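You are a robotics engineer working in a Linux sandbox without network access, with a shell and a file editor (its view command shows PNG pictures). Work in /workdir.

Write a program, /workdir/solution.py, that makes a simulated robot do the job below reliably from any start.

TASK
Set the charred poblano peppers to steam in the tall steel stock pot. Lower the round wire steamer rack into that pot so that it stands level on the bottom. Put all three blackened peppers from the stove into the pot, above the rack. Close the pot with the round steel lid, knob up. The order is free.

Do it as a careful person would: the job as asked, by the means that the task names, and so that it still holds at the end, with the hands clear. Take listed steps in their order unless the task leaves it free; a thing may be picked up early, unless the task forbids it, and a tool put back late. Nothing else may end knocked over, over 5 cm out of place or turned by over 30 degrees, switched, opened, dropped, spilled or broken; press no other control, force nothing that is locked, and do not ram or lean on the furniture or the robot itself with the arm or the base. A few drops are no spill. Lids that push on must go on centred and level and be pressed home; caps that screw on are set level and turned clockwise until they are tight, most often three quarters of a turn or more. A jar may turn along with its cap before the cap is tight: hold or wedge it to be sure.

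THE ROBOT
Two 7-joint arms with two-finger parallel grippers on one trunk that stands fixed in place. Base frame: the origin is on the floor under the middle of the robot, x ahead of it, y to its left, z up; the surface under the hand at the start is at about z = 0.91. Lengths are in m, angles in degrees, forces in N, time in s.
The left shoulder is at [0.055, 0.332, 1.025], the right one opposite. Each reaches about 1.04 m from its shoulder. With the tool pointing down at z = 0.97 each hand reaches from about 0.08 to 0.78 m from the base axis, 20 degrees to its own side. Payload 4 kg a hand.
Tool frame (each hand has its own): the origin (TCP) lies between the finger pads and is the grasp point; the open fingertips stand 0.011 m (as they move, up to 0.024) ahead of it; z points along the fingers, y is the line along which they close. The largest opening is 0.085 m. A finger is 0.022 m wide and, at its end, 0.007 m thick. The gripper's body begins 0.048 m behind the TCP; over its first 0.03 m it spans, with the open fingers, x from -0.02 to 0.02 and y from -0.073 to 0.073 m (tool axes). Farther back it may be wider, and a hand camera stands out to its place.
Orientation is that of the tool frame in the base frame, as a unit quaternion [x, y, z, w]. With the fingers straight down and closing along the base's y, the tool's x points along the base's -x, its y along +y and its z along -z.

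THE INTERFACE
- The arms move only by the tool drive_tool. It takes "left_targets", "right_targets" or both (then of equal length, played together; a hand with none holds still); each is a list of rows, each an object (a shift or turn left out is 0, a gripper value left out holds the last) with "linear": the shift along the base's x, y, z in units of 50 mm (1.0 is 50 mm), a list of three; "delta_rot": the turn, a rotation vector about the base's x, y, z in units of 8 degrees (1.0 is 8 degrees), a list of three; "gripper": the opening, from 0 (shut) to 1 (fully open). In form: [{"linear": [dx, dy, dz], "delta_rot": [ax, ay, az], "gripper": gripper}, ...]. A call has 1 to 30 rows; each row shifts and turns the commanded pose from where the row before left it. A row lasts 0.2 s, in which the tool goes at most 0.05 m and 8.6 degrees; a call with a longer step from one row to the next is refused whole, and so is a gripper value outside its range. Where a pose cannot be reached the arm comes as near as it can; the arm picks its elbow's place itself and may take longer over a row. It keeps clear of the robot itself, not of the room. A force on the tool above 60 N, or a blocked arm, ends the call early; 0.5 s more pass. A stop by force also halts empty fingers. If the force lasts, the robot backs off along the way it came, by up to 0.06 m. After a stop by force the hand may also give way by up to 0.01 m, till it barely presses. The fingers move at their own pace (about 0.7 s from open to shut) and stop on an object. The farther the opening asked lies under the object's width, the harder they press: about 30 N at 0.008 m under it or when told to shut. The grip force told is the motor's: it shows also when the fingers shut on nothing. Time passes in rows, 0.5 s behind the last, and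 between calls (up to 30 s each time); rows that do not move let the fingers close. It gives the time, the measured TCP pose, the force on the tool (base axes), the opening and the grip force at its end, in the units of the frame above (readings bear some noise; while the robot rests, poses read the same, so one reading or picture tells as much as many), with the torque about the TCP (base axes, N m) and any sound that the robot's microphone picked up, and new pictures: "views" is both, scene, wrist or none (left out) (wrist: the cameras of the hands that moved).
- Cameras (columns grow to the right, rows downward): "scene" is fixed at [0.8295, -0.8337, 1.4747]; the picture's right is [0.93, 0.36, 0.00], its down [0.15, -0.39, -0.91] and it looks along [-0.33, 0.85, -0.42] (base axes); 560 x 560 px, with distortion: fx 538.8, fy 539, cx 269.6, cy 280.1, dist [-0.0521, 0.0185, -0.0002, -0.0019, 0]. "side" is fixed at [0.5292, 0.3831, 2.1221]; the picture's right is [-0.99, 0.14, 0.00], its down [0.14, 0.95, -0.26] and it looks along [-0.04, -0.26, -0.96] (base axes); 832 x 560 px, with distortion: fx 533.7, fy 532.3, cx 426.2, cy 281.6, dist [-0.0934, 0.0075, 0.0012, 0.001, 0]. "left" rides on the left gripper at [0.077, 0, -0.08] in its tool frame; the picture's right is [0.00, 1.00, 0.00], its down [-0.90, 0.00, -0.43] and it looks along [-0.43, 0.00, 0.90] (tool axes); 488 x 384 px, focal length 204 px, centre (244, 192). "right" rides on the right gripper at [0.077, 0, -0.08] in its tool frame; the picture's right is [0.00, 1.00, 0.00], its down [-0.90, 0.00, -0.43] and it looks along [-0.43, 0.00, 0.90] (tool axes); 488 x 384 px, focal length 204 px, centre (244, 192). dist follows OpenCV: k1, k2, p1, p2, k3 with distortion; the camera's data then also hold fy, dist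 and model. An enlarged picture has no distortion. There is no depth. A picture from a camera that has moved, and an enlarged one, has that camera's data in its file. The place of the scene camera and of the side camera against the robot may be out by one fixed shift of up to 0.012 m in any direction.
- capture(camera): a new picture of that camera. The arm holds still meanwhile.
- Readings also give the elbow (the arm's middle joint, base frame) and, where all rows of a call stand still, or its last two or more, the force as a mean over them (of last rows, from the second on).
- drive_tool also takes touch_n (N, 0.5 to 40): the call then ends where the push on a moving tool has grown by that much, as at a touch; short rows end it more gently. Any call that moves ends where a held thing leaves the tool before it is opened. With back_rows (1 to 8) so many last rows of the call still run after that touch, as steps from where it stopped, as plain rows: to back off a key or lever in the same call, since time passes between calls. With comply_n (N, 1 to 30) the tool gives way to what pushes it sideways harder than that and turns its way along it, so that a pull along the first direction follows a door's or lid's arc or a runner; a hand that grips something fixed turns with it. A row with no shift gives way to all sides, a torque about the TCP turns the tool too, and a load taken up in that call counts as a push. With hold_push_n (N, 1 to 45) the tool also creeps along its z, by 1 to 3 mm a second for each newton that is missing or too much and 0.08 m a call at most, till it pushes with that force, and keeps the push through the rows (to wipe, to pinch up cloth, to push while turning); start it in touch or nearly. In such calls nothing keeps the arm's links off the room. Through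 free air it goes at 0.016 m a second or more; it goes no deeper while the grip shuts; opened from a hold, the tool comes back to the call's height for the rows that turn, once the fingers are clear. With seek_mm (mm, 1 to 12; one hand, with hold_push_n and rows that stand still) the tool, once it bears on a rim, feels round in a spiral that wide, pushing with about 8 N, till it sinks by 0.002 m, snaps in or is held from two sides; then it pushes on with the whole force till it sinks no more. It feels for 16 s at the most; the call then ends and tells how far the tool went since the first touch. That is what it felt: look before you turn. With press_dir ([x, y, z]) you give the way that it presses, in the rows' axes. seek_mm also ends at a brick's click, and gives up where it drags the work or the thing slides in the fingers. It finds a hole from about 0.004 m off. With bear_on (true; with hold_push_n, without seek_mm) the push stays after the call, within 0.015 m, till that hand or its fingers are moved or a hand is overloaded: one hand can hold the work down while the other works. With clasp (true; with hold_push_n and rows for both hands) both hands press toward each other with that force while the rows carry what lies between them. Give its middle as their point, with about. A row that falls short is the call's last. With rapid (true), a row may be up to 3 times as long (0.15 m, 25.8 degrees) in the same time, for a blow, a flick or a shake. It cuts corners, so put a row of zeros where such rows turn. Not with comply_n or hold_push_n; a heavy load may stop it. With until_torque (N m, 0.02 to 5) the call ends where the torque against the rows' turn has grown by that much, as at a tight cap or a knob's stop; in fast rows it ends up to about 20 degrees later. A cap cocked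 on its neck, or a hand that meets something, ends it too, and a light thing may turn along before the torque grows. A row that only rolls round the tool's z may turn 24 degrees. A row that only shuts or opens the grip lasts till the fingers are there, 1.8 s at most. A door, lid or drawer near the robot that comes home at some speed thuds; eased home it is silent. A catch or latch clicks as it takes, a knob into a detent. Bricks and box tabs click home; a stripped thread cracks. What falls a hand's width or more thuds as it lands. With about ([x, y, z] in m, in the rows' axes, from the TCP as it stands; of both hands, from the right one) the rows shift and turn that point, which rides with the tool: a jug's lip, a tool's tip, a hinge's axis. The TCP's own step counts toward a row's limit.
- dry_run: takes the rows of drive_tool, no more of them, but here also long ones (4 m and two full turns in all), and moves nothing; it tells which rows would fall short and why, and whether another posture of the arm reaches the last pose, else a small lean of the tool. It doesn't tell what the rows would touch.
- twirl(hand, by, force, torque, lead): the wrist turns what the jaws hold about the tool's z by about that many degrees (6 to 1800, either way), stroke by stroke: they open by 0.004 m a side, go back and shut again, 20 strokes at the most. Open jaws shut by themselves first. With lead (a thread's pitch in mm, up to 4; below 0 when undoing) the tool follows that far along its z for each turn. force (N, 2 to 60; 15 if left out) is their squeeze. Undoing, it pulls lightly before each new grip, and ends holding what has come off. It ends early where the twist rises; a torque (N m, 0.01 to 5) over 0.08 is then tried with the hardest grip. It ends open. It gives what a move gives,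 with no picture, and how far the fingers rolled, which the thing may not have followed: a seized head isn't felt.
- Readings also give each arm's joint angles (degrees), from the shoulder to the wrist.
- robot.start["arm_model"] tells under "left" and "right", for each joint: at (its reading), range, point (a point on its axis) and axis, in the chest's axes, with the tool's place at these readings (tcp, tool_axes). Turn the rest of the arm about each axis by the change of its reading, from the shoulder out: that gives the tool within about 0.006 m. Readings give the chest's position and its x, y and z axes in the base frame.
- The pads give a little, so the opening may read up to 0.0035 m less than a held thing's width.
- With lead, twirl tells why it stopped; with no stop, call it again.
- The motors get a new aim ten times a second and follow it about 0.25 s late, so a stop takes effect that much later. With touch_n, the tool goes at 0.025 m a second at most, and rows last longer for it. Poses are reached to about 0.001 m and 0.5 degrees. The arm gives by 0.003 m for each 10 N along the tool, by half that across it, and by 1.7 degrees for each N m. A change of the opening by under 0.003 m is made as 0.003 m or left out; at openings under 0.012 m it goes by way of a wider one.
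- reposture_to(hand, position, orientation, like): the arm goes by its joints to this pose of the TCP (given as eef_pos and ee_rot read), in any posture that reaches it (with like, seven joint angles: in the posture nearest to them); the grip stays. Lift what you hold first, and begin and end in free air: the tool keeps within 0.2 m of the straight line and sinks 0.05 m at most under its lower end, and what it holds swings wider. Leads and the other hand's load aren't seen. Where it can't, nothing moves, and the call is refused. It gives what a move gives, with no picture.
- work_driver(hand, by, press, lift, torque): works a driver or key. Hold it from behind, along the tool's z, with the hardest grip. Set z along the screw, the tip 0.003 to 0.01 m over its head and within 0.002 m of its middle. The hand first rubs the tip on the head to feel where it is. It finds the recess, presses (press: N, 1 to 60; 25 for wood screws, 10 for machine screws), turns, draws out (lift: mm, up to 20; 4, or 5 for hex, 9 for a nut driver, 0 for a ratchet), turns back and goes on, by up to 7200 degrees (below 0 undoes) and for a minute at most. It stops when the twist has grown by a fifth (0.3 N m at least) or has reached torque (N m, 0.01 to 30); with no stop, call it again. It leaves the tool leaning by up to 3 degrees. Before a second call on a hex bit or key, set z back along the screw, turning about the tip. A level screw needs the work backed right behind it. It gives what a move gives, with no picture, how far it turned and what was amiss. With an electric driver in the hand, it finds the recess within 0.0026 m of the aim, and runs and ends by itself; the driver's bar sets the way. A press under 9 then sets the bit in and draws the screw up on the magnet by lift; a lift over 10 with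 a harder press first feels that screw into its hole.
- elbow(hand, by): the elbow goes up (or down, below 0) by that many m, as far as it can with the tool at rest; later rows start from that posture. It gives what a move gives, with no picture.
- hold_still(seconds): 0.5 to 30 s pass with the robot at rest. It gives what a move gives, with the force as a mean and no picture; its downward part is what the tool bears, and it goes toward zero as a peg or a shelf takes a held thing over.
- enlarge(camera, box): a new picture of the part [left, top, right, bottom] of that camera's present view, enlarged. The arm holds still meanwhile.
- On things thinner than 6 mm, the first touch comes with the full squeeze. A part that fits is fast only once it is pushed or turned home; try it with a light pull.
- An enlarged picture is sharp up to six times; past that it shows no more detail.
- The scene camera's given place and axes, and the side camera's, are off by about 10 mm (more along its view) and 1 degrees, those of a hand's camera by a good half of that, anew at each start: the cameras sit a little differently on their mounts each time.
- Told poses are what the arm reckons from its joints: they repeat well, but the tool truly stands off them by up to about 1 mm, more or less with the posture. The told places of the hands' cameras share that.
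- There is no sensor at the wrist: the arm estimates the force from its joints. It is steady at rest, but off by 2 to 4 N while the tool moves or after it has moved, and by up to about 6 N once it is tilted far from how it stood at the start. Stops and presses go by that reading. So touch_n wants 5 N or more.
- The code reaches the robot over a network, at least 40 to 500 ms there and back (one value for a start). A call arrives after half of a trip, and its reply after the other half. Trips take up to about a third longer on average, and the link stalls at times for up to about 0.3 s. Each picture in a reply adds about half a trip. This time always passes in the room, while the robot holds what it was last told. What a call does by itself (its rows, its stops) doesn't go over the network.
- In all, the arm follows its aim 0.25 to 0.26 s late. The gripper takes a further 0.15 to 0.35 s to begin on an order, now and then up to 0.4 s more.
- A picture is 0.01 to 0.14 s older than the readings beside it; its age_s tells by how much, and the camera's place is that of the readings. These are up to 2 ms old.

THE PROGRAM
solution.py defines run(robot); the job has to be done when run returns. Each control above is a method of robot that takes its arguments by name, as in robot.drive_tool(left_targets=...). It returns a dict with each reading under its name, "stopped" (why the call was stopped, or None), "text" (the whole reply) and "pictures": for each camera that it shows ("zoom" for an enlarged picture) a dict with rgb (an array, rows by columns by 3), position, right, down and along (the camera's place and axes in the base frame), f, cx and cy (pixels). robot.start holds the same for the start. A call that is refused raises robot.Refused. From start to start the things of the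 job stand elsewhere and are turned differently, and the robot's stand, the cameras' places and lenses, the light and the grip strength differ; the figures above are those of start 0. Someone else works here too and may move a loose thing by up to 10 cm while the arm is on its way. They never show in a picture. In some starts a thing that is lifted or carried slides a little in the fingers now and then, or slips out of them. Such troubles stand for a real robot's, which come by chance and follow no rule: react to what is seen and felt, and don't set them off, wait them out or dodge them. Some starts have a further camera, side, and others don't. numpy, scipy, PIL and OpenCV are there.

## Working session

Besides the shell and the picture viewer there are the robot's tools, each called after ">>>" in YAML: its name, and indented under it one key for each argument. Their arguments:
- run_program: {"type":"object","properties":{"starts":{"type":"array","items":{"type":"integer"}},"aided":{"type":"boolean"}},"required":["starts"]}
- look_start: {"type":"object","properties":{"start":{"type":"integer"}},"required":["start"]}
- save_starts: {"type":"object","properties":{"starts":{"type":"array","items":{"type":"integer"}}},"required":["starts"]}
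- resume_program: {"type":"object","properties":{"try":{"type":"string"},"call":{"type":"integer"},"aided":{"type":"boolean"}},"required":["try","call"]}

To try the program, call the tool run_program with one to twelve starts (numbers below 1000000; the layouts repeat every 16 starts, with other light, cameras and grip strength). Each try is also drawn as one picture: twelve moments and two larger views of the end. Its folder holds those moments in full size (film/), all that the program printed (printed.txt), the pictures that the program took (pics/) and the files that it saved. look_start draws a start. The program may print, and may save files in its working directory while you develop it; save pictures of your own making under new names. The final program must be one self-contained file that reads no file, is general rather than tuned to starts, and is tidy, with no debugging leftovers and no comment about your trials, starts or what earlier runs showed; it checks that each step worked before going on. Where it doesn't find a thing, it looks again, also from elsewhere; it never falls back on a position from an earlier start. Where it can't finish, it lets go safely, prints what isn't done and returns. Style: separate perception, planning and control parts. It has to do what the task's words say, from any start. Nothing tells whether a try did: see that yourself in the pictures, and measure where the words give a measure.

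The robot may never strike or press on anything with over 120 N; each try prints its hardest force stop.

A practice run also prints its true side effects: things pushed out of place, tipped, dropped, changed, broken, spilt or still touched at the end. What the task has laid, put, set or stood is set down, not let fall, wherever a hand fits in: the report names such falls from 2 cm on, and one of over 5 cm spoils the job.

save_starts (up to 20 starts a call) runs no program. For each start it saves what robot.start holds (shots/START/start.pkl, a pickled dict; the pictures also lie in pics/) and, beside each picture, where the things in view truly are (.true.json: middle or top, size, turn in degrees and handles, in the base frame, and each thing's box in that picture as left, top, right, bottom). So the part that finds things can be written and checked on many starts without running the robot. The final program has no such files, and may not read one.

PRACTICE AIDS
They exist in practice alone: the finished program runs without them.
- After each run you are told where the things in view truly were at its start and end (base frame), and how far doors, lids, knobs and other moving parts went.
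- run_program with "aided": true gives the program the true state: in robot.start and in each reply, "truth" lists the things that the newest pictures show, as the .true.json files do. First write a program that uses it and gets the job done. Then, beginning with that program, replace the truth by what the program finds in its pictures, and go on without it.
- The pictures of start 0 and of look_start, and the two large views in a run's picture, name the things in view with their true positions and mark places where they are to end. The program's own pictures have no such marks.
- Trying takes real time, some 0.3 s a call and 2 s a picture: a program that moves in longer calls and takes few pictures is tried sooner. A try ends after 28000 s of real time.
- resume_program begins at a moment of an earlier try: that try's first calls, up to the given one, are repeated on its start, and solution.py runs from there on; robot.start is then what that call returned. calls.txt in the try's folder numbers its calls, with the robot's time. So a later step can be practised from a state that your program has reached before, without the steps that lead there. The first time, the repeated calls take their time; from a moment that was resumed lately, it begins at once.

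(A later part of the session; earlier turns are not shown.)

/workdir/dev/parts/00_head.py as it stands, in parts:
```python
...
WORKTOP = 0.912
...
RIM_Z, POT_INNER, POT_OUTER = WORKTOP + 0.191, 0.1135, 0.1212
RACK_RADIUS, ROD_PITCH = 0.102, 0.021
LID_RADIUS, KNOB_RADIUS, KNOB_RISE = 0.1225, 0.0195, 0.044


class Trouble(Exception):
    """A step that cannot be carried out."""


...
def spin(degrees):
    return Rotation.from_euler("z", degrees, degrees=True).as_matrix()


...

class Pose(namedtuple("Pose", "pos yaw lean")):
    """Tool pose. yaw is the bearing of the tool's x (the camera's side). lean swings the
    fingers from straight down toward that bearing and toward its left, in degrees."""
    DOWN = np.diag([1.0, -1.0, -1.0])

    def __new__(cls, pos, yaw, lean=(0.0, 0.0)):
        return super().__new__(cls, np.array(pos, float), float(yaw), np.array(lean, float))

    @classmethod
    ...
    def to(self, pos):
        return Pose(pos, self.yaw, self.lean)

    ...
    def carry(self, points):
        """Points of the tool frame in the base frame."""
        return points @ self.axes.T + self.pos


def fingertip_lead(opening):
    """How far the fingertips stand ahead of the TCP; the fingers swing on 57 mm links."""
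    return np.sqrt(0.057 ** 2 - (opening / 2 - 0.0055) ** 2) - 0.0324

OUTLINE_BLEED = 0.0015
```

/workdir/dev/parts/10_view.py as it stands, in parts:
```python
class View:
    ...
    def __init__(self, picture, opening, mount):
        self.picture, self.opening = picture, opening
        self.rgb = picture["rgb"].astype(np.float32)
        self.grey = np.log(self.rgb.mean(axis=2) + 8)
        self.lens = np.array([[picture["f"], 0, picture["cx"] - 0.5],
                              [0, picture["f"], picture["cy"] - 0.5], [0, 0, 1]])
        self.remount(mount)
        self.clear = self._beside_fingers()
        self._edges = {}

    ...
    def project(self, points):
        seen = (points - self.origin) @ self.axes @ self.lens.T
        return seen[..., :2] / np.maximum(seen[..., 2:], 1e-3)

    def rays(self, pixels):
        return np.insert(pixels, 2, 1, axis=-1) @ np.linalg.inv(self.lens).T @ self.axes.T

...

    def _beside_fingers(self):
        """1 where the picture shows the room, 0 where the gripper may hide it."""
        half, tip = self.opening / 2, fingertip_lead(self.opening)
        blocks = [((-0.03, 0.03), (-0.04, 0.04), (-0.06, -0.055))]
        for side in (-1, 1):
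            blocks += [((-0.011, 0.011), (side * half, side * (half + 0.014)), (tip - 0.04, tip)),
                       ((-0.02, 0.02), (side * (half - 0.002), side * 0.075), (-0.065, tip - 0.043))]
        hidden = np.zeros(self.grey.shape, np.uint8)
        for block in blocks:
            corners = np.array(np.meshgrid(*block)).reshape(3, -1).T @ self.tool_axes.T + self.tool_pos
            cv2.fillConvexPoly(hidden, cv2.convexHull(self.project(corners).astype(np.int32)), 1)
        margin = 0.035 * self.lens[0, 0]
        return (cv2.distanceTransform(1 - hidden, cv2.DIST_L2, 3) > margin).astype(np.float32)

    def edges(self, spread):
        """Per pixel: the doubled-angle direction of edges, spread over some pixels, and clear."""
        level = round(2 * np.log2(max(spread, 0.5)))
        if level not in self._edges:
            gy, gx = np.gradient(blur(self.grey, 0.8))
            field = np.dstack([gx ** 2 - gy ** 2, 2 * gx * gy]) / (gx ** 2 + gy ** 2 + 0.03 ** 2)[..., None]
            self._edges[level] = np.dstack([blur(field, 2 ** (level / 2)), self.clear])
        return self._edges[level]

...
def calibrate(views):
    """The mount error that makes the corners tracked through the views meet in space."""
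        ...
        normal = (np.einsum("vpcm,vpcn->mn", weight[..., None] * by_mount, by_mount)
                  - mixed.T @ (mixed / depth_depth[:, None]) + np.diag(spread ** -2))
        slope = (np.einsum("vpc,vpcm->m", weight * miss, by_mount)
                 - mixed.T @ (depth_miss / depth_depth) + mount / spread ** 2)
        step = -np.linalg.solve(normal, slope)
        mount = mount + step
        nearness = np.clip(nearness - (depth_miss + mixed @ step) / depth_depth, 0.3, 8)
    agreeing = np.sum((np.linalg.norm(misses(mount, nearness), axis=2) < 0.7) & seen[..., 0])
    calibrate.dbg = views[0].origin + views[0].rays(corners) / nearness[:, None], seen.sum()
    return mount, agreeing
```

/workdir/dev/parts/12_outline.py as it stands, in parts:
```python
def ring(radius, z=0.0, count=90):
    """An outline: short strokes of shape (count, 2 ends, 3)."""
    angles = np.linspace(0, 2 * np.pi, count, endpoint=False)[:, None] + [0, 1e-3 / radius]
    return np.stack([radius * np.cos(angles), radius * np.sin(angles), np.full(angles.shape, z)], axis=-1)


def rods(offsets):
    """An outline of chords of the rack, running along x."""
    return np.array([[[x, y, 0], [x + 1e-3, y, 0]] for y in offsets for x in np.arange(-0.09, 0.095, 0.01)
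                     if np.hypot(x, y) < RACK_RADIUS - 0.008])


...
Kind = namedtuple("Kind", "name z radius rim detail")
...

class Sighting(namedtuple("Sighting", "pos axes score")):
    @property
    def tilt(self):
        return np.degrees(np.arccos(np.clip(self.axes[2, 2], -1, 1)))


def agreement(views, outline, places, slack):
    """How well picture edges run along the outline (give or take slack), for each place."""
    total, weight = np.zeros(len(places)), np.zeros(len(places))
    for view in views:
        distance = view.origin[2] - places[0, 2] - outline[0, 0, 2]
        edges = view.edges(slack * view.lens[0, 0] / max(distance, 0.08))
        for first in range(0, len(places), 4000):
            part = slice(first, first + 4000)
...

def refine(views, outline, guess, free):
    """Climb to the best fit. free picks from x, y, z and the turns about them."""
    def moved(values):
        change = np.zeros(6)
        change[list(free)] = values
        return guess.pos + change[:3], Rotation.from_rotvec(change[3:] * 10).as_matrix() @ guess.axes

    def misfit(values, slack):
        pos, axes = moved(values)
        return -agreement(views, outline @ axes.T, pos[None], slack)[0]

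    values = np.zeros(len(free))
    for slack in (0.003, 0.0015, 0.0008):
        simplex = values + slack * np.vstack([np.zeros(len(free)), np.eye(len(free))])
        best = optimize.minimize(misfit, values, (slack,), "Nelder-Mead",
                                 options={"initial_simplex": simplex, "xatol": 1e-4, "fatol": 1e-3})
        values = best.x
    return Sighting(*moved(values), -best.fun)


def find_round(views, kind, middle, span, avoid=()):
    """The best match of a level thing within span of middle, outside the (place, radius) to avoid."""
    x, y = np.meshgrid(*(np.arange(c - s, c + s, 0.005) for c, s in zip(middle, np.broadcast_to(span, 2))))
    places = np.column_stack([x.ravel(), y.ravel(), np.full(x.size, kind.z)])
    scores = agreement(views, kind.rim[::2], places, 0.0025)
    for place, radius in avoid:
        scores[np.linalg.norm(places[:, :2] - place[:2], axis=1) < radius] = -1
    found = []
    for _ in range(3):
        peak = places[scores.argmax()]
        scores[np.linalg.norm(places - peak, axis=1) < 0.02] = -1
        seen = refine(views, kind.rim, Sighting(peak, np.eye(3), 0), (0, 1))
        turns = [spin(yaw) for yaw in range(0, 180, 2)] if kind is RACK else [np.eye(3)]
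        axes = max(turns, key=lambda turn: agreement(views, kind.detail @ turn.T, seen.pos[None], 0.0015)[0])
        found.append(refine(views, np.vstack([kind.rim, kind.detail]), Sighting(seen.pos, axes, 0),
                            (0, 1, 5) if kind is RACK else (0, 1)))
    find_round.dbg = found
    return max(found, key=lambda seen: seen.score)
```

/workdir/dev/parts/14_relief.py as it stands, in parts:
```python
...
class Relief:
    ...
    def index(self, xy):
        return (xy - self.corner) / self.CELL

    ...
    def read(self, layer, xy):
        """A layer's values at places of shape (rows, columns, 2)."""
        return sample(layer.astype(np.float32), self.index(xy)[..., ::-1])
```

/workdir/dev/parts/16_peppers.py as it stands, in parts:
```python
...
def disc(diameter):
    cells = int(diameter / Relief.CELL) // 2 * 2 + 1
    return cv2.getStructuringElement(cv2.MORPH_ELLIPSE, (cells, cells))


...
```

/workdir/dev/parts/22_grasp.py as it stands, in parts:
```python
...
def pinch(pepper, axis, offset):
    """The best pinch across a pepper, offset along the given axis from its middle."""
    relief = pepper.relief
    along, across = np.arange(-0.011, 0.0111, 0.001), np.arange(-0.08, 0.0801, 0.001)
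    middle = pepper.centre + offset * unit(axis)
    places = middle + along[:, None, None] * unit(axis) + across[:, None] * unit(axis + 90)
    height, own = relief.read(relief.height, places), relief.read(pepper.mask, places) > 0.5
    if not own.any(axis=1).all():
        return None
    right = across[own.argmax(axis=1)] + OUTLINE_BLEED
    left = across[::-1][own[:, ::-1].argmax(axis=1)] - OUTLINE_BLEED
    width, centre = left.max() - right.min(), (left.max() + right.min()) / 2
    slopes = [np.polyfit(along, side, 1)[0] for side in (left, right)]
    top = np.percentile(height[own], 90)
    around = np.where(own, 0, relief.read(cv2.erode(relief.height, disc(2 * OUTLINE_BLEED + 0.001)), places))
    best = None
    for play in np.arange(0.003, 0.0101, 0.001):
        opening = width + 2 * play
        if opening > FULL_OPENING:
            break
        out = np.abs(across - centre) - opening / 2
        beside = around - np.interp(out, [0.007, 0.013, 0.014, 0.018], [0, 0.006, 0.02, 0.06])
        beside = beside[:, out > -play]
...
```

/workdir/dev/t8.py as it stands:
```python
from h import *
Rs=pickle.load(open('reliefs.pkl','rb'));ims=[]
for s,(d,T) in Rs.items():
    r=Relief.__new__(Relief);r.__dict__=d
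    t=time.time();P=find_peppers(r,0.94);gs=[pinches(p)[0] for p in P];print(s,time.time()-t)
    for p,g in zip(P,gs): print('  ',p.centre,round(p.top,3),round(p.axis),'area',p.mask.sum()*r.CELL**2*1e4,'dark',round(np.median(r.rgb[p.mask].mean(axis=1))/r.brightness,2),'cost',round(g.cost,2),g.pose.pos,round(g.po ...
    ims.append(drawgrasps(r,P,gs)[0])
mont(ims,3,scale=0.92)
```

```bash
cd /workdir/dev; python - <<'E'
import re
p='parts/00_head.py';s=open(p).read()
s=s.replace("OUTLINE_BLEED = 0.0015\n","")
s=s.replace("RACK_RADIUS, ROD_PITCH = 0.102, 0.021\n","RACK_RADIUS, RACK_HEIGHT, ROD_PITCH = 0.102, 0.037, 0.021\nPOT_FLOOR, POT_HANDLES = WORKTOP + 0.005, 0.156\nRACK_TOP = POT_FLOOR + RACK_HEIGHT + 0.001\n")
s=s.replace('''        return points @ self.axes.T + self.pos
''','''        return points @ self.axes.T + self.pos

    def local(self, points):
        """Points of the base frame in the tool frame."""
        return (points - self.pos) @ self.axes

    def backed_off(self, distance):
        return self.to(self.pos - distance * self.axes[:, 2])
''')
s=s.replace('''class Trouble(Exception):
    """A step that cannot be carried out."""
''','''class Trouble(Exception):
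    """An attempt at a step has gone wrong."""
''')
open(p,'w').write(s)

p='parts/10_view.py';s=open(p).read()
a=s.index("    def _beside_fingers");b=s.index("    def edges")
s=s[:a]+'''    def mask(self, points, margin, keep=False):
        """Disregard the convex body round the points or, with keep, all but it."""
        inside = np.zeros(self.grey.shape, np.uint8)
        cv2.fillConvexPoly(inside, cv2.convexHull(self.project(points.reshape(-1, 3)).astype(np.int32)), 1)
        wanted = inside if keep else 1 - inside
        self.clear *= cv2.distanceTransform(wanted, cv2.DIST_L2, 3) > margin * self.lens[0, 0]
        return self

    def _mask_fingers(self, opening):
        half, tip = opening / 2, fingertip_lead(opening)
        blocks = [((-0.03, 0.03), (-0.04, 0.04), (-0.06, -0.055))]
        for side in (-1, 1):
            blocks += [((-0.011, 0.011), (side * half, side * (half + 0.014)), (tip - 0.04, tip)),
                       ((-0.02, 0.02), (side * (half - 0.002), side * 0.075), (-0.065, tip - 0.043))]
        for block in blocks:
            self.mask(lattice(*block) @ self.tool_axes.T + self.tool_pos, 0.035)

'''+s[b:]
s=s.replace('''        self.picture, self.opening = picture, opening
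''','''        self.picture = picture
''').replace('''        self.clear = self._beside_fingers()
''','''        self.clear = np.ones_like(self.grey)
        self._mask_fingers(opening)
''').replace("    calibrate.dbg = views[0].origin + views[0].rays(corners) / nearness[:, None], seen.sum()\n","")
open(p,'w').write(s)
p='parts/00_head.py';s=open(p).read()
s=s.replace('''class Pose(''','''def lattice(*coordinates):
    return np.stack(np.meshgrid(*coordinates), axis=-1).reshape(-1, len(coordinates))


class Pose(''')
open(p,'w').write(s)

p='parts/12_outline.py';s=open(p).read()
a=s.index("def find_round")
s=s[:a]+'''def find_round(views, kind, middle, span, count=3):
    """The best matches of a level thing within span of middle, best first."""
    places = lattice(*(np.arange(c - s, c + s, 0.005) for c, s in zip(middle, np.broadcast_to(span, 2))), [kind.z])
    scores = agreement(views, kind.rim[::2], places, 0.0025)
    found = []
    for _ in range(count):
        peak = places[scores.argmax()]
        scores[np.linalg.norm(places - peak, axis=1) < 0.025] = -1
        seen = refine(views, kind.rim, Sighting(peak, np.eye(3), 0), (0, 1))
        turns = [spin(yaw) for yaw in range(0, 180, 2)] if kind.has_turn else [np.eye(3)]
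        axes = max(turns, key=lambda turn: agreement(views, kind.outline @ turn.T, seen.pos[None], 0.0015)[0])
        found.append(refine(views, kind.outline, Sighting(seen.pos, axes, 0), (0, 1, 5)[:2 + kind.has_turn]))
    return sorted(found, key=lambda seen: -seen.score)


def find_tilted(views, kind, expected):
    """The best match near the expected sighting, at any height and tilt."""
    free = range(5 + kind.has_turn)
    shifts = np.vstack([np.zeros(3), 0.008 * np.eye(3), -0.008 * np.eye(3)])
    rough = [refine(views, kind.rim, expected._replace(pos=expected.pos + shift), range(5), (0.006, 0.003))
             for shift in shifts]
    starts = [expected, max(rough, key=lambda seen: seen.score)]
    return max((refine(views, kind.outline, start, free) for start in starts), key=lambda seen: seen.score)
'''
s=s.replace("def refine(views, outline, guess, free):","def refine(views, outline, guess, free, slacks=(0.003, 0.0015, 0.0008)):").replace("for slack in (0.003, 0.0015, 0.0008):","for slack in slacks:")
a=s.index("Kind = ");b=s.index("class Sighting")
s=s[:a]+'''Kind = namedtuple("Kind", "name z radius has_turn rim outline")
POT_RIM = np.vstack([ring(POT_OUTER), ring(POT_INNER)])
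RACK_RIM, LID_RIM = ring(RACK_RADIUS, count=140), ring(LID_RADIUS)
POT = Kind("pot", RIM_Z, POT_OUTER, False, POT_RIM, POT_RIM)
RACK = Kind("rack", WORKTOP + RACK_HEIGHT, RACK_RADIUS, True, RACK_RIM,
            np.vstack([RACK_RIM, rods(ROD_PITCH * np.arange(-4, 5))]))
LID = Kind("lid", WORKTOP + 0.012, LID_RADIUS, False, LID_RIM,
           np.vstack([LID_RIM, ring(KNOB_RADIUS, KNOB_RISE, 30)]))


'''+s[b:]
s=s.replace('''class Sighting(namedtuple("Sighting", "pos axes score")):
''','''class Sighting(namedtuple("Sighting", "pos axes score")):
    """Where the middle of a thing's rim is, how it is turned and how well the picture agrees."""

    def held_by(self, pose):
        return Sighting(pose.local(self.pos), pose.axes.T @ self.axes, self.score)

    def carried_by(self, pose):
        return Sighting(pose.carry(self.pos), pose.axes @ self.axes, self.score)

    def points(self, outline):
        return outline[:, 0] @ self.axes.T + self.pos

''')
open(p,'w').write(s)

p='parts/22_grasp.py';s=open(p).read()
s=s.replace('''    right = across[own.argmax(axis=1)] + OUTLINE_BLEED
    left = across[::-1][own[:, ::-1].argmax(axis=1)] - OUTLINE_BLEED
''','''    ridge = np.nanpercentile(np.where(own, height, np.nan), 75, axis=1, keepdims=True)
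    body = own & (height > ridge - 0.016)
    right, left = across[body.argmax(axis=1)], across[::-1][body[:, ::-1].argmax(axis=1)]
''').replace("top = np.percentile(height[own], 90)","top = np.median(ridge)").replace("around = np.where(own, 0, relief.read(cv2.erode(relief.height, disc(2 * OUTLINE_BLEED + 0.001)), places))","around = np.where(own, 0, height)")
open(p,'w').write(s)
E
python t8.py
```

```text
0 1.4374735355377197
   [ 0.589  -0.3293] 0.99 -143 area 102.50999999999999 dark 0.61 cost 2.73 [ 0.5589 -0.3491  0.971 ] -148 0.084 0.068
   [ 0.5538 -0.2442] 0.983 68 area 40.365 dark 0.45 cost 1.62 [ 0.5489 -0.2518  0.9795] 63 0.052 0.042
   [ 0.6122 -0.22  ] 0.98 70 area 45.765 dark 0.37 cost 3.4 [ 0.6206 -0.1943  0.9687] 70 0.068 0.05
3 1.3747007846832275
   [ 0.6398 -0.4295] 0.99 -143 area 103.275 dark 0.5 cost 2.77 [ 0.6102 -0.45    0.9712] -148 0.083 0.067
   [ 0.6039 -0.3445] 0.983 67 area 39.9375 dark 0.36 cost 1.02 [ 0.6015 -0.3464  0.9787] 57 0.052 0.042
   [ 0.663  -0.3208] 0.98 69 area 45.1575 dark 0.32 cost 3.28 [ 0.6699 -0.3041  0.9675] 64 0.062 0.052
8 1.3531079292297363
   [ 0.6878 -0.3781] 0.988 -143 area 106.58250000000001 dark 0.58 cost 2.82 [ 0.6591 -0.3999  0.9685] -143 0.084 0.068
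   [ 0.6522 -0.2922] 0.982 67 area 39.2625 dark 0.41 cost 2.0 [ 0.6485 -0.2973  0.977 ] 72 0.052 0.042
   [ 0.7109 -0.2691] 0.98 68 area 43.8525 dark 0.35 cost 3.8 [ 0.7194 -0.2499  0.9683] 63 0.072 0.052
11 1.356557846069336
   [ 0.689  -0.3288] 0.99 -143 area 102.15 dark 0.59 cost 3.05 [ 0.6613 -0.3467  0.9694] -148 0.083 0.073
   [ 0.6533 -0.2428] 0.983 67 area 39.7575 dark 0.41 cost 1.42 [ 0.6529 -0.2425  0.9781] 57 0.053 0.043
   [ 0.7121 -0.2195] 0.98 70 area 45.81 dark 0.34 cost 3.25 [ 0.72   -0.2066  0.9695] 55 0.074 0.056
12 1.3070707321166992
   [ 0.6387 -0.3776] 0.99 -142 area 104.64750000000001 dark 0.55 cost 2.87 [ 0.6116 -0.3964  0.9698] -147 0.084 0.072
   [ 0.6027 -0.2919] 0.985 67 area 39.6225 dark 0.44 cost 1.59 [ 0.6004 -0.2974  0.9797] 67 0.05 0.04
   [ 0.6611 -0.269 ] 0.982 69 area 44.662499999999994 dark 0.39 cost 2.3 [ 0.667  -0.2584  0.9693] 54 0.077 0.057
13 1.279597520828247
   [ 0.5879 -0.3808] 0.99 -143 area 102.375 dark 0.55 cost 2.91 [ 0.5582 -0.4012  0.9712] -148 0.083 0.067
   [ 0.5525 -0.2962] 0.982 67 area 37.935 dark 0.38 cost 2.07 [ 0.5525 -0.2962  0.9816] 62 0.05 0.04
   [ 0.6109 -0.2728] 0.98 68 area 42.3675 dark 0.3 cost 2.27 [ 0.6186 -0.2564  0.9655] 58 0.07 0.054
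```

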